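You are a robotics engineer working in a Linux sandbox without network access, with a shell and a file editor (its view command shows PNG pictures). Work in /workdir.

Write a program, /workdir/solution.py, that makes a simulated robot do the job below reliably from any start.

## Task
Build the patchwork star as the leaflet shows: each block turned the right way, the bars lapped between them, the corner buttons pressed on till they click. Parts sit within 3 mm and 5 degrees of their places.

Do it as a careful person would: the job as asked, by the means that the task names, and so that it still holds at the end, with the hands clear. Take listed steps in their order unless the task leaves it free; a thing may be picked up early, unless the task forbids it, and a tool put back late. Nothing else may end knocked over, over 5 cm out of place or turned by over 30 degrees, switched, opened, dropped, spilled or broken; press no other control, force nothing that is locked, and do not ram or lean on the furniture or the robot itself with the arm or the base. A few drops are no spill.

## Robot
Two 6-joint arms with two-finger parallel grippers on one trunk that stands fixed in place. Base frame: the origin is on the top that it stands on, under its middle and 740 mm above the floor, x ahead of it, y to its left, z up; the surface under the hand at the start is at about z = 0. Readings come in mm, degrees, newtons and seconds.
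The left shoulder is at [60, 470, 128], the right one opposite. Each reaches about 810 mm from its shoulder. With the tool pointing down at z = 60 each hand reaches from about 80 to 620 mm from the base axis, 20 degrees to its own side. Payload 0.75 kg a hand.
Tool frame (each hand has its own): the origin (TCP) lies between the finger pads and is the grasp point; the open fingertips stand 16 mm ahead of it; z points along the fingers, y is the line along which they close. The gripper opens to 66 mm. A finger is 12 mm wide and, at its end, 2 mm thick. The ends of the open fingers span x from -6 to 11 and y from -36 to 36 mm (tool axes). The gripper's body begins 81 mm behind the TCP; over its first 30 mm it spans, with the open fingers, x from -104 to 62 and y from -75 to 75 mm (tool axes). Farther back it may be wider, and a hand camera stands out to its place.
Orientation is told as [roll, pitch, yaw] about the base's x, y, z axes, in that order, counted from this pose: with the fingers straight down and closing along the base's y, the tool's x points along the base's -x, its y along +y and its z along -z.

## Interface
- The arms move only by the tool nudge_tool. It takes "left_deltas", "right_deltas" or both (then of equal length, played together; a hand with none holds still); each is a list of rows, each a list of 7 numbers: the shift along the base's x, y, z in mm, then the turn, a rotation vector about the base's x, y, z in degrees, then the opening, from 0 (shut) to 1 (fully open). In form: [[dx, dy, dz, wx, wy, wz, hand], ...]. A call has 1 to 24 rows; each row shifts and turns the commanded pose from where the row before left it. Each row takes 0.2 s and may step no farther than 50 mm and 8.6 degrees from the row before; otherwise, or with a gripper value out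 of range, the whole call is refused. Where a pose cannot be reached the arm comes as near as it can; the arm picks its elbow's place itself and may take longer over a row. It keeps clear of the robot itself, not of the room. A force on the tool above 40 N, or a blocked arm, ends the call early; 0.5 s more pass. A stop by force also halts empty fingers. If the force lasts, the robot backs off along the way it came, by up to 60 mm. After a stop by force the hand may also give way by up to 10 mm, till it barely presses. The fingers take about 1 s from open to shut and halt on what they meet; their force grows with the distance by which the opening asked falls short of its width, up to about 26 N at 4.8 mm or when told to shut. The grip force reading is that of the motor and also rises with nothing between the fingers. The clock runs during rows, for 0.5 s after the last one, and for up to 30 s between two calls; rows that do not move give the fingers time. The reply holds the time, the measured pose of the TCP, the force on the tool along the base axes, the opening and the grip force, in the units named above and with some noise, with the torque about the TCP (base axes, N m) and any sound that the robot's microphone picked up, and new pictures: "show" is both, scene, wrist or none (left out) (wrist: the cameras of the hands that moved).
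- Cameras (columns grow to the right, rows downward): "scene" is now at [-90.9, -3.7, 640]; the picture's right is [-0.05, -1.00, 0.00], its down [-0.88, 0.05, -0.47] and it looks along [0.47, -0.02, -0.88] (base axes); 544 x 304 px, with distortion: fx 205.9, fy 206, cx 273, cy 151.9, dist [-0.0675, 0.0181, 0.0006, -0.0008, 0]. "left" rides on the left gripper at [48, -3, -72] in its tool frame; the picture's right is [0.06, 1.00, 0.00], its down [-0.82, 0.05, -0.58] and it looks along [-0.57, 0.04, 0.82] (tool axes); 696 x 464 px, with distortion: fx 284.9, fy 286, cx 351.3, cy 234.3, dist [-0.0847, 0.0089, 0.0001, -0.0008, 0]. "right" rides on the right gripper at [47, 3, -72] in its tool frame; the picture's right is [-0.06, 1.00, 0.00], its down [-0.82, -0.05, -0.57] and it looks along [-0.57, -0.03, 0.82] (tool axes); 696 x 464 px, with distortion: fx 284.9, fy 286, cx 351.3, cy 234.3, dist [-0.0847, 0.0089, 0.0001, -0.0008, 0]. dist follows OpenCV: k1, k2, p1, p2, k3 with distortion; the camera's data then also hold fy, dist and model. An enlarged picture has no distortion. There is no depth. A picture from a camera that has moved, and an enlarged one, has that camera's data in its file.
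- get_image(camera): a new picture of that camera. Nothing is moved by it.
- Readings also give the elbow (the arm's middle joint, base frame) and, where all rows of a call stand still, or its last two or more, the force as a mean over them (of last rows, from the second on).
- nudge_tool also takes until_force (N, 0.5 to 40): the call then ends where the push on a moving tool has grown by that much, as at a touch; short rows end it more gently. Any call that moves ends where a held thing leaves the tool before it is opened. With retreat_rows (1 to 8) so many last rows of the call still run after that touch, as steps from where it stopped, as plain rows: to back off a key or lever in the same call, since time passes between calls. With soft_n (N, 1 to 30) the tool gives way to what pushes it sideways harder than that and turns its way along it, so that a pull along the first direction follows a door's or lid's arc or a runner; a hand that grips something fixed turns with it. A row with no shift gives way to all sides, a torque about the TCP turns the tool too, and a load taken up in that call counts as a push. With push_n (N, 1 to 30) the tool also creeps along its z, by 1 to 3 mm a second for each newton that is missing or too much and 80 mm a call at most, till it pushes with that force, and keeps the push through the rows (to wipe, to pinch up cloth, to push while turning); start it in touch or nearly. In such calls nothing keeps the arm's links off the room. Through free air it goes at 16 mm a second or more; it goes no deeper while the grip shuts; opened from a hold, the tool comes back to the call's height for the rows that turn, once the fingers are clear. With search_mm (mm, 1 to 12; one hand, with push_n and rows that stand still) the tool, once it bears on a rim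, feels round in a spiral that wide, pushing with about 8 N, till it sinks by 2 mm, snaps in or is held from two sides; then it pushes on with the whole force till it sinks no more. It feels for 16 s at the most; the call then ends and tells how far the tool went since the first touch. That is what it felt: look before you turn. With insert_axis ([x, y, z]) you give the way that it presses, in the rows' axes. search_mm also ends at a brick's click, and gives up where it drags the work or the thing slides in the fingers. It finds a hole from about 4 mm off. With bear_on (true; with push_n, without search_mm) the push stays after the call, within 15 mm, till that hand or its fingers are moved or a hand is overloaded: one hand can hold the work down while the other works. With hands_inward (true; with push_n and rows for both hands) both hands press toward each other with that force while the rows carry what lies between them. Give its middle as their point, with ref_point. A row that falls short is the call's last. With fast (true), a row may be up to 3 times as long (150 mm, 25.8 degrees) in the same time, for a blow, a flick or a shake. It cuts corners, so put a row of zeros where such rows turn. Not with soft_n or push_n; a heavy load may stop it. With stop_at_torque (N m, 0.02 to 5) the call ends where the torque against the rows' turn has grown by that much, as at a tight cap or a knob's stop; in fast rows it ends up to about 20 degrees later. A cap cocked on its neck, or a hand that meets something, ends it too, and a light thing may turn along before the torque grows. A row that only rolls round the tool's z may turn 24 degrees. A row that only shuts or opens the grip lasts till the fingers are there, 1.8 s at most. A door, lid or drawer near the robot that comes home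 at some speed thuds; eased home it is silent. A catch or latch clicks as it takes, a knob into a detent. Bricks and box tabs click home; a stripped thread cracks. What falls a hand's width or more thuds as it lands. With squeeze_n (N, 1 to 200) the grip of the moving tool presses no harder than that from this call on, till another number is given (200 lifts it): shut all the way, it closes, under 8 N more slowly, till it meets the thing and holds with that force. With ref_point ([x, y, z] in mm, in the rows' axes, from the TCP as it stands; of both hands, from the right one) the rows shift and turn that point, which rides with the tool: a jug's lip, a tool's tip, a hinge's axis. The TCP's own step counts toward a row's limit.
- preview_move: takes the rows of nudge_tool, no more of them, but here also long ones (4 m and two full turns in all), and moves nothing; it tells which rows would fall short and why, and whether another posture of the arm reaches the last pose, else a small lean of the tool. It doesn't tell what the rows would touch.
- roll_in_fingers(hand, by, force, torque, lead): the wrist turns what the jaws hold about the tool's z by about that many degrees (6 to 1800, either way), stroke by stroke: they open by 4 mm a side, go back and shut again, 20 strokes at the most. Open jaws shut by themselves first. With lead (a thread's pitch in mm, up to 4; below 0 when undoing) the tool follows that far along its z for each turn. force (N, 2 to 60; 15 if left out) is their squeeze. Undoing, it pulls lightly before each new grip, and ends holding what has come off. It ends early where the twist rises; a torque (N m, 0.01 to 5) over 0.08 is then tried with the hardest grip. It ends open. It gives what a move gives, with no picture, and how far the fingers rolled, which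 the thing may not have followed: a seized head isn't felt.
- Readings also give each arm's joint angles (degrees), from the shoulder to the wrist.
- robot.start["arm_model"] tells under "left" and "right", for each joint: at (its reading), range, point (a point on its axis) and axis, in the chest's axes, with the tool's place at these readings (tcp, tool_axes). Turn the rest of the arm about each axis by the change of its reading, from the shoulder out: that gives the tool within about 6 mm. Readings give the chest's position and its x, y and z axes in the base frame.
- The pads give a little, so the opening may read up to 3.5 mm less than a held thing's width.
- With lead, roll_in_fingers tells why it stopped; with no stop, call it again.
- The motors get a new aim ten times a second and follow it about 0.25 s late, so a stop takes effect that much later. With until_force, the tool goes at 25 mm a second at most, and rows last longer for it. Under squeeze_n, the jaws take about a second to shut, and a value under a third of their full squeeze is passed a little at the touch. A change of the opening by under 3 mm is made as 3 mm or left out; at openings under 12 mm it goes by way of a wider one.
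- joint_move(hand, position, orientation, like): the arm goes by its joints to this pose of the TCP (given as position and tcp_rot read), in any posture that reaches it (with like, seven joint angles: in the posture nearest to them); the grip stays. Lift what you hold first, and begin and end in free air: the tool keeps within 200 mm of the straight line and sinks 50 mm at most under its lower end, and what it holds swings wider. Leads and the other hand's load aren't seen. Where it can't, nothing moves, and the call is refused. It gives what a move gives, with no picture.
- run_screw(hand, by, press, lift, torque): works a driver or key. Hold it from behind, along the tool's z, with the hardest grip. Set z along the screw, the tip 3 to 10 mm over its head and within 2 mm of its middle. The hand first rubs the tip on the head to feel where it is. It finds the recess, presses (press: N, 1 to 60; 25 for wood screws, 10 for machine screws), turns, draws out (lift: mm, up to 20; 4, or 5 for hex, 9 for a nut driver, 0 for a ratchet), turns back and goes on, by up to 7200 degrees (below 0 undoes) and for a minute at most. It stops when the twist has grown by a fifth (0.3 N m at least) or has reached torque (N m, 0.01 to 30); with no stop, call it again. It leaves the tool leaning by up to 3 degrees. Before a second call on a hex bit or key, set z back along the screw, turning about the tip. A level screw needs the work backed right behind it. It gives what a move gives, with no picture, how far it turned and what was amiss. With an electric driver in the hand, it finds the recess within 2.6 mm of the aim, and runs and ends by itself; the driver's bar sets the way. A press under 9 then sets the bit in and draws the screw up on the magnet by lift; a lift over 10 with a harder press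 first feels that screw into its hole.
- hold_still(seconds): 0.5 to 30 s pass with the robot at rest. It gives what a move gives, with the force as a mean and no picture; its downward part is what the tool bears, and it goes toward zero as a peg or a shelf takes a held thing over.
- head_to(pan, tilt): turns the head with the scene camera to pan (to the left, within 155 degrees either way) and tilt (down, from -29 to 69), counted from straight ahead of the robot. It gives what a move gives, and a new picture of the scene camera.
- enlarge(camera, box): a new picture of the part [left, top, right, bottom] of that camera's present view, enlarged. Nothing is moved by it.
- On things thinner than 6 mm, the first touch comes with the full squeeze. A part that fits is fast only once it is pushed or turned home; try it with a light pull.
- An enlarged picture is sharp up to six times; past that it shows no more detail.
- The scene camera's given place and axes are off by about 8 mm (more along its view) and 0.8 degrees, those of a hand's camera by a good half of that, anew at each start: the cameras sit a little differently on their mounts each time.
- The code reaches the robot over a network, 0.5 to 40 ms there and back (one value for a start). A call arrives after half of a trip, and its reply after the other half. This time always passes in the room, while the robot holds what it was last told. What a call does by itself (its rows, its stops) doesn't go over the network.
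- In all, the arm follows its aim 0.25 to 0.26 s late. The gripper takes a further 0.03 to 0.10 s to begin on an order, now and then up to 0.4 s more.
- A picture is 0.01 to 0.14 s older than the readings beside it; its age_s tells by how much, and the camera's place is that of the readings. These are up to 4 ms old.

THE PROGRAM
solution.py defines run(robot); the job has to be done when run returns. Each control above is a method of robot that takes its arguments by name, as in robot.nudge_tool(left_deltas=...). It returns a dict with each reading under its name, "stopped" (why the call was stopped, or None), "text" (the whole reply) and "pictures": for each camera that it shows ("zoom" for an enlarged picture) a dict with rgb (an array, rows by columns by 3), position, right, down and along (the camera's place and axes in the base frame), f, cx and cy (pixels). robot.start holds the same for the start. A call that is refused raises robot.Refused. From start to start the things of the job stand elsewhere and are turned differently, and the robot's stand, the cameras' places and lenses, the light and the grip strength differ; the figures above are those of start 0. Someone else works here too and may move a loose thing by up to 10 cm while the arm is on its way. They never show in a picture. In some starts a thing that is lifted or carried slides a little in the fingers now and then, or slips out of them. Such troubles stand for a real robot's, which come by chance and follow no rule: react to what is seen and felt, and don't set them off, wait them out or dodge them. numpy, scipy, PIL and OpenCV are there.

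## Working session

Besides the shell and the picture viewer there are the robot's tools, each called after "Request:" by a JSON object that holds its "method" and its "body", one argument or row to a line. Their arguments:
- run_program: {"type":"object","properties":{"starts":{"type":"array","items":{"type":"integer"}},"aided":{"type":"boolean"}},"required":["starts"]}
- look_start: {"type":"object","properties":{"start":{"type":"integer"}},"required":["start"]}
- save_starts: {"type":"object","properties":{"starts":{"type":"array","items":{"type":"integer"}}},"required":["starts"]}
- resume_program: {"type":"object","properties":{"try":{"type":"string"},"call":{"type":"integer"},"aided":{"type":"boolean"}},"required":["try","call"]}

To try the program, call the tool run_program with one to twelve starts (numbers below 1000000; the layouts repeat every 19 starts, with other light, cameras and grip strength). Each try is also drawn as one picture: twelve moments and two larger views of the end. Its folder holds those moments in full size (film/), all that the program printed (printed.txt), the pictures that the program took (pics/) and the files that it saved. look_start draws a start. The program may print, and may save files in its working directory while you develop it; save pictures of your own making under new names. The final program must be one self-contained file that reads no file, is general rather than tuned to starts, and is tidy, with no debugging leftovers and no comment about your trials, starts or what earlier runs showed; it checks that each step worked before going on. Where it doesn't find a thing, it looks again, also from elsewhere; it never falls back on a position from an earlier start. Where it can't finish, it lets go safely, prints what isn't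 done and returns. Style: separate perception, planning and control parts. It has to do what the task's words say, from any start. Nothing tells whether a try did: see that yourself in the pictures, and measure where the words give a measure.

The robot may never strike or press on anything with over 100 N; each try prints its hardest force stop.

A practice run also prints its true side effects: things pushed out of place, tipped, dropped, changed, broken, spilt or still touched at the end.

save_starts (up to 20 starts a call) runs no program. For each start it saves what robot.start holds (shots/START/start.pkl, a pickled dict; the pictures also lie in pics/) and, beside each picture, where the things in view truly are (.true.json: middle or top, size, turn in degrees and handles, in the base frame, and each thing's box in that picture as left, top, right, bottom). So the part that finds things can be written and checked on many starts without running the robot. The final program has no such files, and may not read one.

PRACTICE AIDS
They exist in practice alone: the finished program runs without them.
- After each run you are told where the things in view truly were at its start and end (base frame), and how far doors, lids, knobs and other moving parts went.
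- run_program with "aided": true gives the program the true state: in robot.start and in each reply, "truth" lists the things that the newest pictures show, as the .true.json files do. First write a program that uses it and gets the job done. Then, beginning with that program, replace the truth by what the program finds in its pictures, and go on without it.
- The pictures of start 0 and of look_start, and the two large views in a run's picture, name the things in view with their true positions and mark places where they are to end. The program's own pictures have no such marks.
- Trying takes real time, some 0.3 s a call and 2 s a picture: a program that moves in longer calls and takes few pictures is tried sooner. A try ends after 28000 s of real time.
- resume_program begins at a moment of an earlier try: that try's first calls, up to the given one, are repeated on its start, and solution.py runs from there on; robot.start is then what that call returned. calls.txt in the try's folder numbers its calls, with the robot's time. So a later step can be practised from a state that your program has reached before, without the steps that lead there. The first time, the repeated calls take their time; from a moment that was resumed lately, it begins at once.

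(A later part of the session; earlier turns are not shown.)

```bash
cd /workdir && cat src/50_plan.py src/60_arm.py
```

```text
# ======================================================================================
# Planning: grips, relays and ways clear of everything on the table
# ======================================================================================

PAD_POINT = np.array([2.5, 0.0, 9.0])
FINGERTIP = np.array([2.5, 0.0, 15.3])
TIP_REACH = 6.3
CARRY_HEIGHT = 72.0
ROBOT_FEET = [(Shape(cylinders=[(0, 0, 45, 0, 700), (60, 470, 105, 0, 150), (60, -470, 105, 0, 150)], step=100),
               np.eye(4))]


@dataclass(frozen=True)
class Handling:
    """How a family of parts is gripped; short_of_seat is left to go when the fingertips reach its neighbours."""

    width: float
    taking_gap: float
    leaving_gap: float
    tip_height: float
    short_of_seat: float
    yaw_step: int
    lean_costs: tuple


HANDLING = {
    "block": Handling(2 * BLOCK_HALF, 66, 61, 5.5, 0, 90, ((12, 0), (24, 0), (0, 0.3), (-12, 2))),
    "bar": Handling(2 * BAR_HALF_WIDTH, 31, 24, 15, 5, 180, ((0, 0), (10, 0), (22, 3), (-12, 1))),
    "button": Handling(2 * BUTTON_RADIUS, 37, 30, 2.5, 0, 20, ((12, 0), (0, 0.3), (24, 0.3))),
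}


def grip_pose(kind, yaw, lean):
    """The tool's pose in the frame of the part that it holds."""
    slant = np.radians(abs(lean))
    height = HANDLING[kind.family].tip_height + TIP_REACH * (np.cos(slant) + np.sin(slant))
    return tool_pose((0, 0, height), yaw, lean) @ pose(-PAD_POINT)


def box_points(low, high, step):
    points = lattice(*(np.linspace(a, b, int((b - a) / step) + 2) for a, b in zip(low, high)))
    return points[((points == low) | (points == high)).any(1)]


def finger_points():
    rows = []
    for z in (15.5, 13, 10, 6, 1, -5, -12, -20, -30, -40, -52):
        half, thick = 6.3 + 0.4 * (15.5 - z), np.interp(-z, (-16, 16, 52), (2, 13, 24))
        rows.append(lattice(np.linspace(-half, half, 7) + PAD_POINT[0], (0, thick), [z]))
    return np.vstack(rows)


FINGER = finger_points()
PALM = np.vstack([box_points((-24, -76, -111), (18, 76, -78), 20), box_points((-112, -24, -135), (-30, 24, -94), 16),
                  box_points((30, -14, -110), (62, 14, -70), 16), box_points((-45, -45, -245), (45, 45, -111), 30)])


def hand_points(gap):
    finger = FINGER + (0, gap / 2, 0)
    return np.vstack([finger, finger * (1, -1, 1), PALM])


def clearance(points, bodies, enough=12.0):
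    """The least distance from the points to the bodies, up to what is enough."""
    least = enough
    for shape, where in bodies:
        local = (points - where[:3, 3]) @ where[:3, :3]
        near = ((local > shape.low - least) & (local < shape.high + least)).all(1)
        if near.any():
            least = min(least, shape.distance(local[near]).min())
        if least < 0:
            break
    return least


def at_carry_height(tool, place):
    """The tool's pose straight over a part at this place, high enough to clear all that is built."""
    return shifted(tool, (CARRY_HEIGHT - place[2, 3]) * UP)


def rest_pose(hand):
    return tool_pose((280, 470 if hand == "left" else -470, 260), 0, 0)


def joint_route(first, last, fractions):
    return [first + fraction * (last - first) for fraction in fractions]


@dataclass
class Move:
    """One hand takes a part with a grip and sets it down at a goal: on a slot, or on the table for a new grip."""

    hand: str
    part: Part
    grip: np.ndarray
    goal: np.ndarray
    slot: Slot
    cost: float


class Planner:
    RELAY_COST = 5.0

    def __init__(self, world, kinematics):
        self.world, self.kinematics = world, kinematics

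    def stances(self, hand, kind, place, gap, bodies):
        """The cost of each grip (yaw, lean) with which a hand can come down on a part at this place."""
        kinematics, handling, costs = self.kinematics[hand], HANDLING[kind.family], {}
        if np.linalg.norm((place[:3, 3] - kinematics.shoulder)[:2]) > 700:
            return costs
        points, bodies = hand_points(gap), bodies + ROBOT_FEET
        for yaw, (lean, lean_cost) in itertools.product(range(0, 360, handling.yaw_step), handling.lean_costs):
            low = place @ grip_pose(kind, yaw, lean)
            tools = (low, at_carry_height(low, place))
            margin = min(kinematics.margin(kinematics.solve(tool)) for tool in tools)
            if margin > 3:
                room = clearance(np.vstack([carry(tool, points) for tool in tools]), bodies)
                if room > 1.5:
                    costs[yaw, lean] = lean_cost / 2 + 8 / margin + 5 / room
        return costs

    def pairings(self, hand, part, takes, goal, leaves, slot):
        """Moves that join a way to take the part with a way to leave it at the goal."""
        return [Move(hand, part, grip_pose(part.kind, yaw, lean), goal @ level_pose(0, 0, 0, later - yaw), slot, a + b)
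                for (yaw, lean), a in takes.items() for (later, same), b in leaves.items()
                if same == lean and (later - yaw) % part.kind.symmetry == 0]

    def takes(self, hand, part):
        gap = HANDLING[part.kind.family].taking_gap
        return self.stances(hand, part.kind, part.place, gap, self.world.bodies(without=part))

    def leaves(self, hand, slot):
        """Grips to fill a slot; the farther out the arm works, the less finely it moves."""
        handling = HANDLING[slot.kind.family]
        goal = shifted(self.world.board @ slot.local, handling.short_of_seat * UP)
        reach = np.linalg.norm((goal[:3, 3] - self.kinematics[hand].shoulder)[:2])
        costs = self.stances(hand, slot.kind, goal, handling.leaving_gap, self.world.bodies())
        return {grip: cost + reach / 100 for grip, cost in costs.items()}

    def next_move(self, parts, slots, busy_hand):
        """The best move that brings one of the parts to one of the slots, or toward it."""
        takes = {(hand, part): self.takes(hand, part) for hand in HANDS for part in parts}
        leaves = {(hand, slot): self.leaves(hand, slot) for hand in HANDS for slot in slots}
        pairs = [(part, slot) for part in parts for slot in slots if part.kind is slot.kind]
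        moves = [move for hand in HANDS for part, slot in pairs for move in
                 self.pairings(hand, part, takes[hand, part], self.world.board @ slot.local, leaves[hand, slot], slot)]
        if not moves:
            pairs.sort(key=lambda pair: min([cost for hand in HANDS for cost in takes[hand, pair[0]].values()] + [99]))
            moves = next(filter(None, (self.relays(part, slot, takes, leaves) for part, slot in pairs)), [])
        return min(moves, key=lambda move: move.cost + (move.hand != busy_hand), default=None)

    def free_spots(self, part):
        """Poses on the open table in front of the robot at which the part has room all round."""
        bodies = self.world.bodies(without=part) + ROBOT_FEET
        yaws = {"block": range(0, 360, 45), "bar": range(0, 180, 30), "button": [0]}[part.kind.family]
        spots = [level_pose(x, y, 0, yaw) for x, y, _ in lattice(np.arange(120, 450, 40), np.arange(-320, 321, 40), [0])
                 for yaw in yaws]
        return [spot for spot in spots if clearance(carry(spot, part.kind.shape.points[::3]), bodies, 30) >= 24]

    def relays(self, part, slot, takes, leaves):
        """Moves to a spot on the table from which some hand can bring the part to the slot."""
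        bodies, gap = self.world.bodies(without=part), HANDLING[part.kind.family].taking_gap
        goal, moves = self.world.board @ slot.local, []
        if not any(takes[hand, part] for hand in HANDS) or not any(leaves[hand, slot] for hand in HANDS):
            return moves
        for spot in sorted(self.free_spots(part), key=lambda each: np.linalg.norm(each[:2, 3] - (160, 0))):
            there = {hand: self.stances(hand, part.kind, spot, gap, bodies) for hand in HANDS}
            firsts = [move for hand in HANDS for move in self.pairings(hand, part, takes[hand, part], spot, there[hand], None)]
            seconds = [move.cost for hand in HANDS for move in self.pairings(hand, part, there[hand], goal, leaves[hand, slot], slot)]
            if firsts and seconds:
                moves.append(min(firsts, key=lambda move: move.cost))
                moves[-1].cost += min(seconds)
            if len(moves) >= 16:
                break
        return moves

    def putting_down(self, hand, cargo):
        """A move that sets what a hand holds on a free spot of the table."""
        kinematics, grip, bodies = self.kinematics[hand], inverse(cargo.place), self.world.bodies() + ROBOT_FEET
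        points, moves = hand_points(HANDLING[cargo.kind.family].taking_gap), []
        for spot, turn in itertools.product(self.free_spots(cargo), (0, 90, 180, 270)):
            goal = spot @ level_pose(0, 0, 0, turn)
            tools = (goal @ grip, at_carry_height(goal @ grip, goal))
            margin = min(kinematics.margin(kinematics.solve(tool)) for tool in tools)
            if (margin > 8 and (cargo.kind.family != "bar" or turn % 180 == 0)
                    and clearance(np.vstack([carry(tool, points) for tool in tools]), bodies) > 8):
                moves.append(Move(hand, cargo, grip, goal, None, np.linalg.norm(goal[:2, 3] - (200, 0)) / 100 + 20 / margin))
        return min(moves, key=lambda move: move.cost, default=None)

    def way(self, hand, first, last, points, route):
        """Stations, as joint angles, on a way from first to last on which the hand's points touch nothing."""
        kinematics, bodies = self.kinematics[hand], self.world.bodies() + ROBOT_FEET
        ends = [kinematics.forward(angles) for angles in (first, last)]

        def room(stations):
            steps = [angles for a, b in zip([first] + stations, stations)
                     for angles in route(a, b, np.linspace(0.04, 0.96, 24))]
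            if min(map(kinematics.margin, steps)) < -4:
                return -np.inf
            return clearance(np.vstack([carry(kinematics.forward(angles), points) for angles in steps]), bodies, 14)

        detours = [[]]
        for shift in ((-50, 0, 20), (-100, 0, 30), (0, 0, 50), (-160, 0, 40), (60, 0, 30)):
            near_first, near_last = (kinematics.solve(shifted(tool, shift)) for tool in ends)
            detours += [vias for vias in ([near_last], [near_first], [near_first, near_last])
                        if all(kinematics.margin(via) > 0 for via in vias)]
        best, most = [], -np.inf
        for vias in detours:
            found = room(vias + [last])
            if found > most + 1:
                best, most = vias, found
            if most >= 13:
                break
        return best + [last] if most > 0 else None

    def viewpoints(self, hand, mount, count=7):
        """Joint angles, as unlike each other as can be, from which the hand's camera sees the board."""
        kinematics, options = self.kinematics[hand], []
        points, bodies = hand_points(66), self.world.bodies() + ROBOT_FEET
        for yaw, lean, roll, distance in itertools.product(range(-180, 180, 30), (0, 20, 40), (-25, 0, 25), (210, 290)):
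            turn = rotation((0, 0, yaw)) @ rotation((roll, 0, 0)) @ rotation((0, lean, 0)) @ FINGERS_DOWN
            tool = pose(self.world.board[:3, 3] - turn @ carry(mount, distance * np.array([0, -0.29, 0.96])), turn)
            angles, placed = kinematics.solve(tool), carry(tool, points)
            if (kinematics.margin(angles) > 8 and abs(angles[5]) < 150 and placed[:, 2].min() > 95
                    and clearance(placed, bodies, 50) > 45):
                options.append(angles)
        weighted = np.array(options) * (1, 1, 1, 1, 1, 0.4)
        chosen = [np.argmin(np.linalg.norm(weighted - weighted.mean(0), axis=1))]
        while len(chosen) < count:
            chosen.append(np.argmax(np.min([np.linalg.norm(weighted - weighted[index], axis=1) for index in chosen], 0)))
        return [options[chosen[0]]] + sorted((options[index] for index in chosen[1:]), key=lambda angles: angles[5])

# ======================================================================================
# Control: one soft arm
# ======================================================================================

FULL_GAP = 66.0


class Setback(Exception):
    """A step did not work out; the job takes stock and goes on from there."""


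class Arm:
    """Drives one arm to true poses, allowing for its sag and for the friction of its joints.

    The robot takes only steps of its commanded pose, so aim is an estimate of that pose as joint angles.
    A joint starts to move once its aim leads by more than its PLAY.
    """

    PLAY = np.array([0.2, 0.85, 0.5, 0.2, 0.28, 0.25])
    SAG = np.array([0, 0.16, 0.04, 0.5, 0.5, 0])
    FINEST = np.array([0.03, 0.03, 0.04, 0.08, 0.08, 0.08])
    ROW_SHIFT, ROW_TURN, ROWS = 32.0, 7.0, 24

    def __init__(self, robot, hand):
        self.robot, self.hand = robot, hand
        self.model = ArmModel(robot.start, hand)
        self.kinematics = self.model.kinematics
        self.note(robot.start)
        self.aim = self.holding_aim(self.q)
        self.opening = min(1.0, self.gap / FULL_GAP)
        self.clicks = 0
        self.cargo = None

    def note(self, reply):
        self.reply = reply
        self.q = self.kinematics.read(reply, self.hand)
        self.angles = self.model.true_angles(self.q)
        self.tool = self.kinematics.forward(self.angles)
        self.gap = reply[self.hand + "_finger_gap"]
        self.force = np.array(reply[self.hand + "_force"], float)

    def points(self):
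        """Points on the outside of the hand and of what it carries, in the tool's frame."""
        points = hand_points(max(self.gap, self.opening * FULL_GAP))
        if self.cargo:
            points = np.vstack([points, carry(self.cargo.place, self.cargo.kind.shape.points[::3])])
        return points

    def holding_aim(self, q):
        return q - self.SAG * self.kinematics.load(q)

    def command(self, aims, **options):
        """Sends one row for each aim."""
        poses = [self.kinematics.forward(aim) for aim in [self.aim] + list(aims)]
        rows = [[*map(float, last[:3, 3] - first[:3, 3]), *map(float, rotation_vector(last[:3, :3] @ first[:3, :3].T)),
                 float(self.opening)] for first, last in zip(poses, poses[1:])]
        for begin in range(0, len(rows), self.ROWS):
            part = rows[begin:begin + self.ROWS]
            self.note(self.robot.nudge_tool(**{self.hand + "_deltas": part}, **options))
            self.aim = np.array(aims[begin + len(part) - 1])
            self.clicks += "click" in self.reply["text"]
            if self.reply["stopped"]:
                self.aim = self.q.copy()
                raise Setback(f"the {self.hand} arm was stopped: {self.reply['stopped']}")

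    def follow(self, way, touching=False):
        """Moves along a list of true joint angles, one row each; in free air, learns where the aim stands."""
        expected, heading, aims = self.q, np.zeros(6), []
        for angles in way:
            goal = self.model.readings(angles)
            heading = np.sign(goal - expected) * (abs(goal - expected) > self.FINEST)
            expected = np.where(heading != 0, goal, expected)
            aims.append(self.holding_aim(expected) + self.PLAY * heading)
        before = self.q
        self.command(aims)
        if touching:
            return
        lead = self.aim - self.holding_aim(self.q)
        moved = (heading != 0) & (abs(self.q - before) > self.FINEST)
        likely = np.where(moved, 0.35 * lead + 0.65 * self.PLAY * heading, lead)
        self.aim = self.aim - lead + np.clip(likely, -1.2 * self.PLAY, 1.2 * self.PLAY)

    def rows_between(self, first, last, route, pace=1.0):
        """True joint angles, row by row, from first to last, with a gentle end."""
        for count in itertools.count(1):
            fractions = np.arange(1, count + 1) / count
            way = route(first, last, fractions + 0.5 * fractions ** 2 * (1 - fractions))
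            if any(angles is None for angles in way):
                raise Setback(f"the {self.hand} arm cannot reach that far")
            poses = [self.kinematics.forward(angles) for angles in [first] + way]
            steps = np.array([pose_twist(inverse(a) @ b) for a, b in zip(poses, poses[1:])]).reshape(-1, 2, 3)
            if (np.linalg.norm(steps, axis=2) < pace * np.array([self.ROW_SHIFT, self.ROW_TURN])).all():
                return way

    def travel(self, stations, route):
        stations = [self.angles] + list(stations)
        self.follow([angles for first, last in zip(stations, stations[1:])
                     for angles in self.rows_between(first, last, route)])

    def angles_for(self, tool):
        angles = self.kinematics.solve(tool)
        if self.kinematics.margin(angles) < -4:
            raise Setback(f"the {self.hand} arm cannot reach that far")
        return angles

    def move(self, tool, pace=0.5, touching=False):
        self.follow(self.rows_between(self.angles, self.angles_for(tool), self.kinematics.route, pace), touching)

    def rise_to(self, height):
        """Moves straight up, slowly at first, till the hand and its cargo are at this height over the table."""
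        way = height - carry(self.tool, self.points())[:, 2].min()
        if way > 3:
            start, route = self.tool, self.kinematics.route
            clear, top = (self.angles_for(shifted(start, rise * UP)) for rise in (min(way, 30), way))
            self.follow(self.rows_between(self.angles, clear, route, 0.25) + self.rows_between(clear, top, route, 0.5))

    def nudge(self, *twists, **options):
        """Shifts and turns the aim, one row for each twist, along the room's axes and about the tool's middle."""
        aims, tool = [], self.kinematics.forward(self.model.true_angles(self.aim))
        for twist in twists:
            tool = pose(tool[:3, 3] + twist[:3], rotation(twist[3:]) @ tool[:3, :3])
            aims.append(self.model.readings(self.angles_for(tool)))
        self.command(aims, **options)

    def settle(self, tool, tolerance=1.5, tries=4):
        """Moves to a pose close by, and corrects until the tool is there."""
        for _ in range(tries):
            error = pose_twist(inverse(self.tool) @ tool)
            if np.linalg.norm(error[:3]) < tolerance and np.linalg.norm(error[3:]) < tolerance / 2:
                break
            self.move(tool)

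    def open_to(self, gap):
        self.opening = float(np.clip(gap / FULL_GAP, 0, 1))
        self.command([self.aim] * 2)

    def relax(self):
        """Stops pushing."""
        self.command([self.holding_aim(self.q)])

    def picture(self, pushing=False):
        """A picture of the hand's camera, taken at rest."""
        self.command([self.aim if pushing else self.holding_aim(self.q)], show="wrist")
        fingers = [carry(self.tool, corners) for side in (-1, 1) for corners in finger_corners(self.gap, side)]
        return Picture(self.reply["pictures"][self.hand], self.tool @ self.model.mount, fingers)
```

```bash
cd /workdir && cat src/70_workshop.py src/80_handle.py src/90_job.py; cat dev/rec.py dev/lib.py dev/build.sh dev/sum.py dev/tries.py
```

```text
# ======================================================================================
# Control: looking, taking and setting down
# ======================================================================================


class Workshop:
    """The robot at its table: keeps the picture of the world up to date and moves the hands through it."""

    HEAD_TILT = 55
    OVERVIEW_SLOPES, OVERVIEW_FOCAL = np.array([0.88, 0.46]), 600

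    def __init__(self, robot):
        self.robot = robot
        self.arms = {hand: Arm(robot, hand) for hand in HANDS}
        self.world = World()
        self.planner = Planner(self.world, {hand: arm.kinematics for hand, arm in self.arms.items()})
        self.head_correction = np.eye(4)
        self.whites = {}
        self.busy = None

    def overview(self, pan=0):
        """A sharp picture of the table from the head, joined from four enlarged ones."""
        data = self.robot.head_to(pan=pan, tilt=self.HEAD_TILT)["pictures"]["scene"]
        middle, tiles = np.array([data["cx"], data["cy"]]), []
        for side in itertools.product((-1, 1), repeat=2):
            corners = np.sort([middle - 4 * np.array(side), middle + data["f"] * self.OVERVIEW_SLOPES * side], axis=0)
            box = np.clip(corners, 0, data["rgb"].shape[1::-1]).astype(int).ravel().tolist()
            tiles.append(self.robot.enlarge(camera="scene", box=box)["pictures"]["zoom"])
        picture = Picture(stitched(tiles, self.OVERVIEW_FOCAL), camera_pose(data) @ self.head_correction)
        if "scene" not in self.whites:
            self.whites["scene"] = table_colour([picture])
        return ColourView(picture, self.whites["scene"])

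    def look_for_board(self):
        """Returns an overview that shows the board, and the board's pose in it."""
        for pan in (0, 20, -20):
            view = self.overview(pan)
            fit = find_board(view, self.world)
            if fit.quality > 0.7:
                return view, fit.place
        raise Setback("the board is not to be seen")

    def aligned(self, view, seen_board):
        """The same view, with the camera put where the board's known pose says that it is."""
        view.picture.place = self.world.board @ inverse(seen_board) @ view.picture.place
        return ColourView(view.picture, self.whites["scene"])

    def calibrate(self):
        """Learns the errors of both arms and of the head camera; begins anew if the board is moved meanwhile."""
        self.rest()
        view, seen = self.look_for_board()
        for _ in range(3):
            self.world.board = levelled(seen)
            self.world.fixtures = find_leaflets(self.aligned(view, seen))
            calibration, before = Calibration(self.robot.start, self.world.board), seen
            for hand, arm in self.arms.items():
                pictures = []
                for angles in self.planner.viewpoints(hand, arm.model.mount):
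                    self.go(arm, arm.kinematics.forward(angles), route=joint_route)
                    pictures.append(arm.picture())
                    calibration.add(hand, arm.q, pictures[-1], self.world.assembly())
                self.whites[hand] = table_colour(pictures)
            self.rest()
            view, seen = self.look_for_board()
            if calibration.sound() and np.abs(pose_twist(inverse(before) @ seen)).max() < 3:
                for hand, arm in self.arms.items():
                    arm.model = calibration.models[hand]
                    arm.note(arm.reply)
                self.world.board = levelled(calibration.board)
                self.head_correction = inverse(view.picture.place) @ self.world.board @ inverse(seen) @ view.picture.place
                return
        raise Setback("the arms' views of the board do not agree")

    def survey(self):
        """Finds the board, the leaflets and all loose parts anew."""
        self.rest()
        view, seen = self.look_for_board()
        self.world.board = levelled(seen)
        view = self.aligned(view, seen)
        self.world.fixtures, self.world.parts = find_leaflets(view), []
        for pan in (None, -25, 25):
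            missing = [slot.kind for slot in self.world.open_slots()]
            for part in self.world.parts + [arm.cargo for arm in self.arms.values() if arm.cargo]:
                missing.remove(part.kind)
            if missing and pan is not None:
                view = self.overview(pan)
                fit = fit_edges(view.picture, self.world.assembly(), self.world.board, (8, 8, 8, 0.8, 0.8, 3))
                view = self.aligned(view, fit.place) if fit.quality > 0.7 else view
            self.world.parts += [Part(part.kind, levelled(part.place))
                                 for part in find_parts(view, missing, self.world.bodies())]

    def rest(self):
        for hand, arm in self.arms.items():
            if np.linalg.norm(arm.tool[:3, 3] - rest_pose(hand)[:3, 3]) > 40:
                self.swing(arm, rest_pose(hand))
        self.busy = None

    def go(self, arm, tool, route=None):
        """Brings a hand to a pose; the other hand makes room first."""
        if self.busy not in (None, arm):
            self.rest()
        self.busy = arm
        self.swing(arm, tool, route)

    def swing(self, arm, tool, route=None):
        route = route or arm.kinematics.route
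        stations = self.planner.way(arm.hand, arm.angles, arm.angles_for(tool), arm.points(), route)
        if not stations:
            raise Setback(f"the {arm.hand} hand finds no free way")
        arm.travel(stations, route)

    def view(self, arm):
        return ColourView(arm.picture(), self.whites[arm.hand])


class Handler:
    """Carries out one planned move."""

    TRIMS = ((0, 0), (0, 0), (1.5, 0), (-1.5, 0), (0, 1), (0, -1), (3, 0), (-3, 0))
    PUSH, CLICK_PUSH = 8.0, 36.0

    def __init__(self, workshop, move):
        self.workshop, self.world, self.move = workshop, workshop.world, move
        self.arm, self.kind, self.slot = workshop.arms[move.hand], move.part.kind, move.slot
        self.handling = HANDLING[self.kind.family]
        self.seat, self.seat_on_board = move.goal, inverse(self.world.board) @ move.goal
        self.clicks = self.arm.clicks

    @property
    def place(self):
        return self.arm.tool @ self.arm.cargo.place

    @property
    def error(self):
        return misplacement(self.kind, self.place, self.seat)

    @property
    def clicked(self):
        return self.arm.clicks > self.clicks

    def over_seat(self, height, aside=(0, 0)):
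        return self.seat @ level_pose(*aside, height) @ inverse(self.arm.cargo.place)

    def carry_out(self):
        if not self.arm.cargo:
            self.take()
        self.workshop.go(self.arm, self.over_seat(CARRY_HEIGHT - self.seat[2, 3]))
        if self.slot:
            self.fit_in()
            self.make_sure()
        else:
            self.set_down()

    def see_part(self, guess, reaches, tolerance):
        """Measures where the part to be taken lies for this hand."""
        view, others, place = self.workshop.view(self.arm), self.world.bodies(without=self.move.part), guess
        for reach in reaches:
            place, score = fit_part(view, self.kind, place, others, reach, (8, 8, 5, 0.3, 0.3, 5))
        keep('hover', hand=self.arm.hand, kind=self.kind.name, cam=view.picture.place, tool=self.arm.tool, place=place, board=self.world.board, filled=[x.filled for x in self.world.slots])  #DBG
        dbg('hover', round(score, 2), pose_twist(inverse(guess) @ place))  #DBG
        if score < 0.6 or np.linalg.norm(place[:2, 3] - guess[:2, 3]) > tolerance:
            raise Setback(f"the {self.kind.name} is not where it was")
        return level_pose(*place[:3, 3], yaw_of(guess if self.kind is BUTTON else place))

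    def see_held(self, picture):
        """Measures how the part sits in the fingers."""
        if self.arm.gap < self.handling.width - 4:
            raise Setback(f"the {self.kind.name} has slipped out")
        fit = track_held(picture, self.kind, self.place)
        dbg('  held', round(fit.quality, 2), pose_twist(inverse(self.place) @ fit.place))  #DBG
        if fit.quality < 0.5:
            raise Setback(f"the {self.kind.name} sits badly in the fingers")
        self.arm.cargo.place = inverse(self.arm.tool) @ fit.place

    def see_board(self, picture):
        """Measures where the board, and with it the seat, stands for this hand."""
        fit = track_board(picture, self.world, [(self.kind.shape, self.place if self.arm.cargo else self.seat)])
        dbg('  board', round(fit.quality, 2), len(fit.points), pose_twist(inverse(self.world.board) @ fit.place))  #DBG
        if fit.quality < 0.6:
            raise Setback("the board is not where it was")
        self.world.board, self.seat = levelled(fit.place), fit.place @ self.seat_on_board
        return fit.place

    def look(self, pushing=False):
        picture = self.arm.picture(pushing)
        self.see_held(picture)
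        board = self.see_board(picture)
        keep('look', hand=self.arm.hand, kind=self.kind.name, cam=picture.place, tool=self.arm.tool, place=self.place, board=board, seat=self.seat, filled=[x.filled for x in self.world.slots])  #DBG
        dbg('look', self.error, self.arm.force)  #DBG

    def take(self):
        arm, part, grip = self.arm, self.move.part, self.move.grip
        arm.opening = self.handling.taking_gap / FULL_GAP
        self.workshop.go(arm, at_carry_height(part.place @ grip, part.place))
        place = self.see_part(part.place, (24, 8), 16)
        arm.settle(shifted(place @ grip, (self.kind.height - self.handling.tip_height + 10) * UP), 2.5)
        place = self.see_part(place, (8,), 6)
        arm.move(shifted(place @ grip, UP), 0.3)
        arm.settle(place @ grip, 1.5, 2)
        dbg('at part', pose_twist(inverse(place @ grip) @ arm.tool), arm.force)  #DBG
        held = inverse(arm.tool) @ place
        arm.open_to(0)
        dbg('gripped', arm.gap, arm.force)  #DBG
        if abs(arm.gap - self.handling.width + 1) > 3:
            arm.open_to(self.handling.taking_gap)
            raise Setback(f"the fingers did not close on the {self.kind.name}")
        self.world.parts.remove(part)
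        arm.cargo = Part(self.kind, held)
        arm.rise_to(CARRY_HEIGHT)
        self.see_held(arm.picture())

    def let_go(self):
        self.arm.relax()
        self.arm.open_to(self.handling.leaving_gap)
        self.arm.cargo = None
        self.arm.rise_to(CARRY_HEIGHT + self.handling.tip_height)

    def set_down(self):
        self.see_held(self.arm.picture())
        self.arm.move(self.over_seat(8))
        self.arm.move(self.over_seat(-2), 0.15, touching=True)
        dbg('down', self.error, self.arm.force)  #DBG
        self.world.parts.append(Part(self.kind, levelled(self.place)))
        self.let_go()

    def fit_in(self):
        """Lines the part up over its seat and sinks it; where it catches, draws it out and aims a little aside."""
        arm, entry = self.arm, self.slot.entry
        top = BAR_HEIGHT if self.kind is DARK else entry
        by_fixed_bar = self.kind.family == "block" and self.slot.local[1, 3] > PITCH / 2
        aside = self.seat_on_board[:2, :2].T @ (0, -3 * by_fixed_bar)
        self.look()
        arm.settle(self.over_seat(max(top, BAR_HEIGHT * by_fixed_bar) + 13, aside), 2)
        for attempt, trim in enumerate(self.TRIMS):
            arm.move(self.over_seat(top + 7, aside))
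            self.look()
            arm.move(self.over_seat(top + 2.5, trim))
            dbg('ready', self.error, arm.force)  #DBG
            for height in dict.fromkeys((top - 3, entry - 3)):
                if arm.force[2] < self.PUSH:
                    arm.move(self.over_seat(height, trim), 0.06, touching=True)
                    dbg('tap', self.error, arm.force)  #DBG
            if self.sink():
                dbg('RESULT', self.kind.name, self.slot.local[:2, 3], 'tries', attempt + 1)  #DBG
                self.let_go()
                return
            arm.rise_to(self.seat[2, 3] + top + 13)
        raise Setback(f"the {self.kind.name} does not go in")

    def give_way(self):
        """The sideways step that takes half of the sideways force off the hand."""
        force = self.arm.force[:2]
        return 0.5 * force * max(0.0, 1 - 2 / (np.linalg.norm(force) + 1e-9))

    def sink(self):
        """Pushes the part down its guides, giving way to the side; tells whether it got to the end."""
        arm, depth, seen_at = self.arm, self.handling.short_of_seat, np.inf
        for _ in range(30):
            if self.kind.family == "bar" and (self.error[2] < seen_at - 6 or self.error[2] < depth + 0.8):
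                before = self.error[2]
                self.look(pushing=True)
                seen_at = self.error[2]
                if seen_at > before + 2.5:
                    return False
            x, y, height, turn = self.error
            if self.kind is BUTTON:
                if self.clicked or arm.force[2] > (15 if height < self.slot.entry - 2.5 else self.PUSH):
                    return self.clicked or height < self.slot.entry - 2.5
            elif height < depth + 0.8 or arm.force[2] > self.PUSH:
                return height < depth + 1.5
            shift = self.give_way() if self.give_way().any() else -0.5 * self.seat[:2, :2] @ (x, y)
            arm.nudge((*shift, -np.clip(height - depth, 1.5, 2 if arm.force[2] > 4 else 4), 0, 0, -0.5 * turn))
            dbg('sink', self.error, arm.force, 'CLICK' * self.clicked)  #DBG
        return False

    def see_seated(self):
        picture = self.arm.picture()
        board = self.see_board(picture)
        fit = track_seated(picture, self.kind, self.seat, [(shape, board @ local) for shape, local in self.world.assembly()])
        keep('check', hand=self.arm.hand, kind=self.kind.name, cam=picture.place, tool=self.arm.tool, place=fit.place, board=board, seat=self.seat, filled=[x.filled for x in self.world.slots])  #DBG
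        dbg('CHECK', round(fit.quality, 2), pose_twist(inverse(self.seat) @ fit.place))  #DBG
        return fit

    def make_sure(self):
        """Looks at the part that was let go, and presses it home if it stands proud or has not clicked."""
        for presses_left in (3, 2, 1, 0):
            fit = self.see_seated()
            x, y, height, turn = misplacement(self.kind, fit.place, self.seat)
            if fit.quality < 0.6 or np.hypot(x, y) > 2.5 or abs(turn) > 3:
                break
            if self.clicked if self.kind is BUTTON else height < 2.2:
                self.slot.filled = True
                return
            if presses_left:
                self.press(fit.place)
        raise Setback(f"the {self.kind.name} does not sit in its place")

    def press(self, place):
        """Presses with the shut fingertips on the part's top, nearer to its higher end."""
        arm, slope = self.arm, (inverse(self.seat) @ place)[2, 0]
        along = np.sign(slope) * PITCH * (self.kind.family == "bar" and abs(slope) * RIM > 1)
        spot = carry(place, (along, 0, self.kind.height))
        tool = pose(spot - arm.tool[:3, :3] @ FINGERTIP, arm.tool[:3, :3])
        arm.open_to(0)
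        arm.settle(shifted(tool, 10 * UP), 2)
        arm.move(shifted(tool, -UP), 0.1, touching=True)
        for _ in range(25):
            dbg('press', carry(arm.tool, FINGERTIP) - spot, arm.force, 'CLICK' * self.clicked)  #DBG
            if self.clicked or arm.force[2] > (self.CLICK_PUSH - 3 if self.kind is BUTTON else 1.5 * self.PUSH):
                break
            arm.nudge((*self.give_way(), -2, 0, 0, 0))
        arm.relax()
        arm.rise_to(CARRY_HEIGHT + self.handling.tip_height)
        arm.open_to(FULL_GAP)

# ======================================================================================
# The job
# ======================================================================================


class Job:
    """Fills the slots step by step; after a setback it takes stock and plans anew."""

    MOST_SETBACKS = 8

    def __init__(self, robot):
        self.workshop = Workshop(robot)
        self.world, self.planner = self.workshop.world, self.workshop.planner

    def build(self):
        self.workshop.calibrate()
        for _ in range(self.MOST_SETBACKS):
            try:
                self.take_stock()
                while self.world.open_slots():
                    self.make_move()
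                return
            except Setback as setback:
                dbg('SETBACK', setback)  #DBG
                print(f"Setback: {setback}.")

    def make_move(self):
        snapshot(self.workshop)  #DBG
        slots, busy = self.world.next_slots(), self.workshop.busy
        parts = [part for part in self.world.parts if any(part.kind is slot.kind for slot in slots)]
        move = self.planner.next_move(parts, slots, busy and busy.hand)
        if move is None:
            raise Setback(f"no {slots[0].kind.family} is to be had")
        dbg('MOVE', move.hand, move.part.kind.name, move.part.place[:2, 3], move.slot and move.slot.local[:2, 3], 'lean', round(180 - tilt_of(move.grip)), 'reach', round(np.linalg.norm((move.goal[:3, 3] - self.planner.kinematics[move.hand].shoulder)[:2])))  #DBG
        Handler(self.workshop, move).carry_out()

    def take_stock(self):
        """Lifts the hands clear, looks the table over, and puts down what a hand still holds."""
        for arm in self.workshop.arms.values():
            if arm.cargo and arm.gap < HANDLING[arm.cargo.kind.family].width - 4:
                arm.cargo = None
            elif not arm.cargo and arm.opening == 0 and arm.gap > 8:
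                arm.open_to(arm.gap + 10)
            arm.rise_to(CARRY_HEIGHT)
            if arm is self.workshop.busy: arm.picture()  #DBG
        self.workshop.survey()
        dbg('SURVEY', len(self.world.parts), len(self.world.open_slots()))  #DBG
        for arm in self.workshop.arms.values():
            if arm.cargo:
                move = self.planner.putting_down(arm.hand, arm.cargo)
                if move is None:
                    raise Setback(f"there is no room to put the {arm.cargo.kind.name} down")
                Handler(self.workshop, move).carry_out()


def run(robot):
    robot = Rec(robot)  #DBG
    job = Job(robot)
    try:
        job.build()
        job.workshop.rest()
        job.workshop.overview()  #DBG
    except Exception:
        print(traceback.format_exc()[-500:])
    print(len(job.world.open_slots()), 'open')
    robot.save()  #DBG
import pickle, time, traceback
np.set_printoptions(suppress=True,precision=2,linewidth=200)
REC=[]
def dbg(*a):
    with open('dbg.txt','a') as f: print(len(REC[0].log)-1 if REC else '',*[round(v,2) if isinstance(v,float) else v for v in a],file=f)
class Rec:
    """development wrapper: logs every call"""
    def __init__(s,robot):
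        s.robot=robot; s.start=robot.start; s.Refused=robot.Refused; s.t0=time.time(); s.tag=None
        s.log=[('start',{},s.strip(robot.start),None)]; s.extra=lambda:{}; REC[:]=[s]; s.notes=[]
    def strip(s,r):
        o={k:v for k,v in r.items() if k!='pictures'}
        o['pictures']={c:{k:(v if k!='rgb' else cv2.imencode('.png',v)[1]) for k,v in p.items()} for c,p in r.get('pictures',{}).items()}
        return o
    def __getattr__(s,name):
        def f(**kw):
            r=getattr(s.robot,name)(**kw)
            s.log.append((name,kw,s.strip(r),dict(tag=s.tag,t=time.time()-s.t0,**s.extra())))
            return r
        return f
    def save(s): pickle.dump(s.log,open('log.pkl','wb')); pickle.dump(s.notes,open('notes.pkl','wb')); print('real time',round(time.time()-s.t0))
def keep(what,**kw): REC[0].notes.append((len(REC[0].log)-1,what,kw))
def snapshot(w):
    keep('state',board=w.world.board,filled=[s.filled for s in w.world.slots],parts=[(p.kind.name,p.place) for p in w.world.parts],
         fixtures=[(s.boxes,T) for s,T in w.world.fixtures],errors={h:a.model.errors for h,a in w.arms.items()},
         mounts={h:a.model.rated_mount for h,a in w.arms.items()},aims={h:a.aim for h,a in w.arms.items()},
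         head=w.head_correction,whites=dict(w.whites),busy=w.busy and w.busy.hand)
import pickle,sys,glob,time,types
import numpy as np, cv2
src=''.join(open(f).read() for f in sorted(glob.glob('/workdir/src/*.py')))
exec(compile(src,'src','exec'),globals())
sys.path.insert(0,'/workdir/dev')
from mont import mont
np.set_printoptions(suppress=True,precision=2,linewidth=200)
def load(run): return pickle.load(open(f'/workdir/runs/{run}/log.pkl','rb'))
def pdata(entry,cam=None):
    ps=entry[2]['pictures']; p=dict(ps[cam or next(iter(ps))]); p['rgb']=cv2.imdecode(p['rgb'],1); return p
def canvas(pic,sc=1): return cv2.resize(pic.rgb[:,:,::-1],None,fx=sc,fy=sc,interpolation=cv2.INTER_CUBIC)
def dots(im,pic,P,col=(255,0,0),r=None):
    r=r or max(.9,im.shape[1]/pic.size[0]*.3)
    sc=im.shape[1]/pic.size[0]
    for u in pic.project(P):
        if abs(u).max()<5000:
            p=((u+.5)*sc-.5)*16; cv2.circle(im,(int(p[0]),int(p[1])),int(r*16),col,-1,cv2.LINE_AA,4)
    return im
def shade(im,pic):
    sc=im.shape[1]/pic.size[0]
    for h in pic.shadows:
        s=np.vstack([np.linspace(a,b,60) for a,b in zip(h,np.roll(h,-1,0))]); dots(im,pic,carry(pic.place,np.c_[s,np.ones(len(s))]*50),(0,255,0),.7)
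    return im
I4=np.eye(4)
def calib(st):
    x,M,B=pickle.load(open('/workdir/tmp/cal.pkl','rb'))[st]; return x,M,B
def handpic(L,k,h,cal,cam=None):
    x,M,B=cal; K=Kinematics(L[0][2],h); o=x[12*HANDS.index(h):][:12]; r=L[k][2]
    T=K.forward(K.read(r,h)+o[:6]); C=T@M[h]@twist_pose(o[6:])
    return Picture(pdata(L[k],cam),C,[carry(T,c) for s in(-1,1) for c in finger_corners(r[h+'_finger_gap'],s)]),T
def residuals(pic,pieces,place,others=()):
    P,Tn=visible_edges(pic,pieces,place,others); px=pic.project(P); al=pic.project(P+.1*Tn)-px; n=al[:,::-1]*(-1,1)/np.linalg.norm(al,axis=1,keepdims=True)
    f,s=pic.edges_across(px,n,3); v=s*np.exp(-.5*(f/1.2)**2); t=v.sum(1)
    return P,(v*f).sum(1)/(t+1e-9),t/(t+.2),n
def show(pic,pieces,place,others=(),sc=2,im=None):
    P,r,w,n=residuals(pic,pieces,place,others); im=shade(canvas(pic,sc),pic) if im is None else im
    dots(im,pic,P[w>.4],(255,0,0)); dots(im,pic,P[w<=.4],(0,0,255)); return im
PAL=np.zeros((2100,3),np.uint8)
for n_,c_ in dict(grey=(110,110,110),cream=(255,255,255),board=(150,220,240),light=(0,140,255),dark=(20,50,110),red=(0,0,230),teal=(160,160,0),yellow=(0,240,240)).items(): PAL[colour_bits(n_)]=c_
def scene(run,n=0):
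    L=load(run); E=[l for l in L[1:] if l[0]=='enlarge'][4*n:4*n+4]; d=[pdata(l) for l in E]
    return L,Picture(stitched(d,620),camera_pose(d[0]))
def truth_pose(t,dyaw=0): return level_pose(*t['centre'][:2],0,t['yaw']+dyaw)
KINDS={k.name:k for k in (TEAL,RED,YELLOW,LIGHT,DARK,BUTTON)}
def notes(run): return pickle.load(open(f'/workdir/runs/{run}/notes.pkl','rb'))
def looked(L,N,k):
    n=[x[2] for x in N if x[0]==k and x[1] in('look','check','hover')][0]; h=n['hand']
    pic=Picture(pdata(L[k],h),n['cam'],[carry(n['tool'],c) for s in(-1,1) for c in finger_corners(L[k][2][h+'_finger_gap'],s)])
    w=World(board=n['board'])
    for s,f in zip(w.slots,n['filled']): s.filled=f
    return pic,w,KINDS[n['kind']],n
def overlay(L,N,k,sc=2):
    pic,w,kind,n=looked(L,N,k); im=show(pic,w.assembly(),w.board,[(kind.shape,n['place'])],sc)
    P,r,t,_=residuals(pic,[(kind.shape,I4)],n['place'],w.bodies()); dots(im,pic,P[t>.4],(0,255,255)); dots(im,pic,P[t<=.4],(255,0,255)); return im
def state(N,k):
    n=[x[2] for x in N if x[0]<=k and x[1]=='state'][-1]; w=World(board=n['board'])
    for s,f in zip(w.slots,n['filled']): s.filled=f
    w.parts=[Part(KINDS[a],T) for a,T in n['parts']]; w.fixtures=[(Shape(b,step=100),T) for b,T in n['fixtures']]
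    return w,n
def overviews(L): return [k for k,l in enumerate(L) if l[0]=='head_to' and k+4<len(L) and all(x[0]=='enlarge' for x in L[k+1:k+5])]
def overview(L,N,k):
    w,n=state(N,max(k,[x[0] for x in N if x[1]=='state'][0])); p=Picture(stitched([pdata(l) for l in L[k+1:k+5]],600),camera_pose(pdata(L[k],'scene'))@n['head'])
    return ColourView(p,n['whites']['scene']),w
def u8(im): return im.clip(0,255).astype(np.uint8)
def armmodel(L,N,h):
    n=[x[2] for x in N if x[1]=='state'][0]; m=ArmModel.__new__(ArmModel); m.kinematics=Kinematics(L[0][2],h); m.rated_mount=n['mounts'][h]; m.errors=n['errors'][h]; return m
def tool_at(L,m,k,h): return m.tool(m.kinematics.read(L[k][2],h))
def moves(run):
    out=[]
    for l in open(f'/workdir/runs/{run}/dbg.txt'):
        w=l.split()
        if w[1]=='MOVE': out.append(dict(k=int(w[0]),hand=w[2],kind=w[3],lean=int(w[-3]),reach=int(w[-1]),ev=[]))
        elif out: out[-1]['ev'].append((int(w[0]),w[1]))
    return out
#!/bin/bash
# development build: sources + recorder
cd /workdir && cat src/*.py dev/rec.py > solution.py && python3 -c "import ast;ast.parse(open('solution.py').read())" && wc -l solution.py
import sys,re,glob
for d in sorted(glob.glob(f'/workdir/runs/{sys.argv[1]}_start*'),key=lambda s:int(s.split('start')[1])):
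    try: lines=open(d+'/dbg.txt').read().split('\n')
    except FileNotFoundError: continue
    out=[]; 
    for l in lines:
        k=l.split(' ')[0]
        if ' RESULT ' in l:
            n=l.split()[2][0].upper() if 'button' not in l else 'o'; t=l.split()[-1]
            out.append(n+(f'{t}@{k}' if t!='1' else ''))
        elif 'SETBACK' in l: out.append(f'[{k}:'+re.sub(r'the |arm was stopped: stopped in row \d+ \(\w+ hand\)|; the com.*|\(the read.*','',l.split('SETBACK ')[1])[:48]+']')
        elif ' down ' in l: out.append('~')
        elif ' press ' in l and (not out or out[-1][0]!='P'): out.append(f'P@{k}')
    print(d.split('start')[1],' '.join(out))
import sys,re,glob,numpy as np
def nums(l): return [float(x) for x in re.findall(r'-?\d+\.?\d*',' '.join(re.findall(r'\[(.*?)\]',l)))]
rows=[]
for d in sorted(glob.glob(f'/workdir/runs/{sys.argv[1]}_start*')):
    cur=None; done=False
    for l in open(d+'/dbg.txt'):
        w=l.split()
        if w[1]=='MOVE':
            cur=dict(st=d.split('start')[1],hand=w[2],kind=w[3],slot=nums(l)[2:4],lean=int(w[-3]),reach=int(w[-1]),att=[],ok=False,k=w[0])
            if cur['slot']: rows.append(cur)
        elif cur is None: continue
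        elif w[1]=='ready': cur['att'].append([('ready',w[0],nums(l))])
        elif w[1] in('tap','sink') and cur['att']: cur['att'][-1].append((w[1],w[0],nums(l)))
        elif w[1]=='RESULT': cur['ok']=True
        elif w[1]=='SETBACK' and 'does not sit' in l: break
for r in rows:
    if r['kind'] in sys.argv[2:] and r['att']:
        s=f"{r['st']} @{r['k']} {r['hand'][0]} {r['kind']} {r['slot']} lean {r['lean']} reach {r['reach']} n={len(r['att'])}"
        for a in r['att'][:len(r['att'])-r['ok']]:
            n=a[-1][2]; s+=f" | {n[0]:.1f},{n[1]:.1f},{n[3]:.1f} h{n[2]:.0f}"
        print(s)
```

View /workdir/start0/pics/000_scene.png

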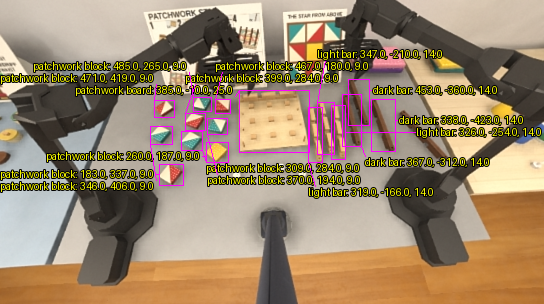

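```bash
cd /workdir && ls runs | tail -20; ls runs/013_start101; python3 dev/sum.py 013; cat dev/seg.sh dev/calls.py dev/mont.py dev/ov.py; df -h /workdir | tail -1; free -g
```

```text
010_start16
010_start17
010_start18
010_start5
011_start0
011_start1
011_start12
011_start5
012_start0
012_start1
012_start12
012_start5
013_start100
013_start101
013_start102
013_start103
013_start104
013_start105
013_start106
013_start107
calls.txt
dbg.txt
film
film.png
log.pkl
notes.pkl
pics
printed.txt
solution.py
100 [60:left hand finds no free way] [76:left hand finds no free way] [92:left hand finds no free way] [108:left hand finds no free way] [124:left hand finds no free way] [140:left hand finds no free way] [156:left hand finds no free way] [172:left hand finds no free way]
101 T2@75 R R2@131 T Y T R R T2@286 L ~ L ~ L D2@475 ~ [502:dark bar is not where it was] D ~ D ~ D o2@664 P@674 [713:button does not sit in its place] [724:button is not where it was] [763:left : force on tool passed its limit at 40 N ] ~ [827:button does not go in] ~ [894:button does not go in] ~ [959:button does not go in] ~ [1022:button does not go in]
102 T R R T Y T3@192 R R3@251 [266:left : held thing left tool] ~ T L2@350 L L D2@446 P@454 [483:dark bar does not sit in its place] [564:dark bar does not go in] ~ [657:dark bar does not go in] ~ [746:dark bar does not go in] ~ [834:dark bar does not go in] ~ [921:dark bar does not go in] ~ [1011:dark bar does not go in]
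103 T R R Y T T R [220:red block is not where it was] R T L L4@374 ~ L D ~ D ~ D ~ D o P@635 [670:button does not sit in its place] [730:button does not go in] ~ [782:left : force on tool passed its limit at 42 N ] ~ [848:button does not go in] ~ [924:button does not go in] ~ [991:button does not go in] ~ [1057:button does not go in]
104 T R R Y T T2@184 R R ~ T [300:right arm cannot reach that far] [303:right : force on tool passed its limit at 40 N ] ~ L L ~ L D D4@512 ~ D ~ D5@639 o P@677 [723:button does not sit in its place] [782:button does not go in] [792:left : held thing left tool] [801:button is not where it was] [810:button is not where it was] [819:button is not where it was]
105 T R R2@128 T Y T R R T [277:light bar is not where it was] L L2@347 ~ L D D D ~ [598:dark bar does not go in] ~ D6@676 o P@712 [757:button does not sit in its place] [818:button does not go in] ~ [886:button does not go in] ~ [954:button does not go in] ~ [1023:button does not go in] ~ [1090:button does not go in]
106 T R R [127:left : held thing left tool] T Y T R R3@271 ~ T L L L D2@452 [465:right : held thing left tool] D2@502 ~ D3@571 ~ D o2@654 P@662 [710:button does not sit in its place] [769:button does not go in] ~ [836:button does not go in] ~ [907:button does not go in] ~ [977:button does not go in] ~ [1043:button does not go in]
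107 T2@80 T R [134:red block is not where it was] R T Y R2@243 R ~ T L L L D D2@477 D2@519 ~ D3@583 o P@618 [667:button does not sit in its place] o P@709 [754:button does not sit in its place] [813:button does not go in] ~ [882:button does not go in] ~ [951:button does not go in] ~ [1019:button does not go in] ~ [1087:button does not go in]
#!/bin/bash
# seg.sh RUN from to [all]
awk -v a=$2 -v b=$3 '$1>=a && $1<=b' /workdir/runs/$1/dbg.txt | { if [ -z "$4" ]; then grep -v '  held\|  board'; else cat; fi; } | sed 's/  */ /g' | cut -c1-130
import sys; sys.path.insert(0,'/workdir/dev'); from lib import *
L=load(sys.argv[1])
for k in range(int(sys.argv[2]),int(sys.argv[3])+1):
    n,kw,r,_=L[k]; h=[x for x in HANDS if x+'_deltas' in kw]
    if not h: print(k,n); continue
    h=h[0]; rows=np.array(kw[h+'_deltas'])
    print(k,h[0],len(rows),'sum',rows[:,:6].sum(0).round(1),'op',rows[-1,6].round(2),'pos',r[h+'_position'],'rot',r[h+'_tcp_rot'],'F',r[h+'_force'],'gap',r[h+'_finger_gap'],'q',np.array(r[h+'_joint angles']).round().astype(int),r.get('heard',''),(r['stopped'] or '')[:70],*r['pictures'])
import pickle,sys,cv2,numpy as np
def mont(ims,cols,sc=1):
    h=max(i.shape[0] for i in ims);w=max(i.shape[1] for i in ims)
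    ims=[cv2.copyMakeBorder(i,0,h-i.shape[0],0,w-i.shape[1],0) for i in ims]
    while len(ims)%cols: ims.append(ims[0]*0)
    o=np.vstack([np.hstack(ims[i:i+cols]) for i in range(0,len(ims),cols)])
    return cv2.resize(o,None,fx=sc,fy=sc,interpolation=cv2.INTER_AREA)
if __name__=='__main__':
    L=pickle.load(open(sys.argv[1]+'/log.pkl','rb'))
    if len(sys.argv)==2:
        print([(k,l[3] and l[3]['tag'],*l[2]['pictures']) for k,l in enumerate(L) if l[2]['pictures']])
    else:
        ims=[]
        for k in map(int,sys.argv[4:]):
            for c,p in L[k][2]['pictures'].items():
                im=cv2.imdecode(p['rgb'],1)[:,:,::-1].copy(); cv2.putText(im,f'{k} {c}',(5,22),0,.7,(255,0,255),2); ims.append(im)
        cv2.imwrite('tmp/a.png',mont(ims,int(sys.argv[2]),float(sys.argv[3])))
import sys; sys.path.insert(0,'/workdir/dev')
from lib import *
L=load(sys.argv[1]); N=notes(sys.argv[1])
cv2.imwrite('tmp/a.png',mont([overlay(L,N,int(k)) for k in sys.argv[4:]],int(sys.argv[2]),float(sys.argv[3])))
/dev/vda        252G  4.6G   77G   6% /
               total        used        free      shared  buff/cache   available
Mem:               3           0           3           0           0           3
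Swap:              0           0           0
```

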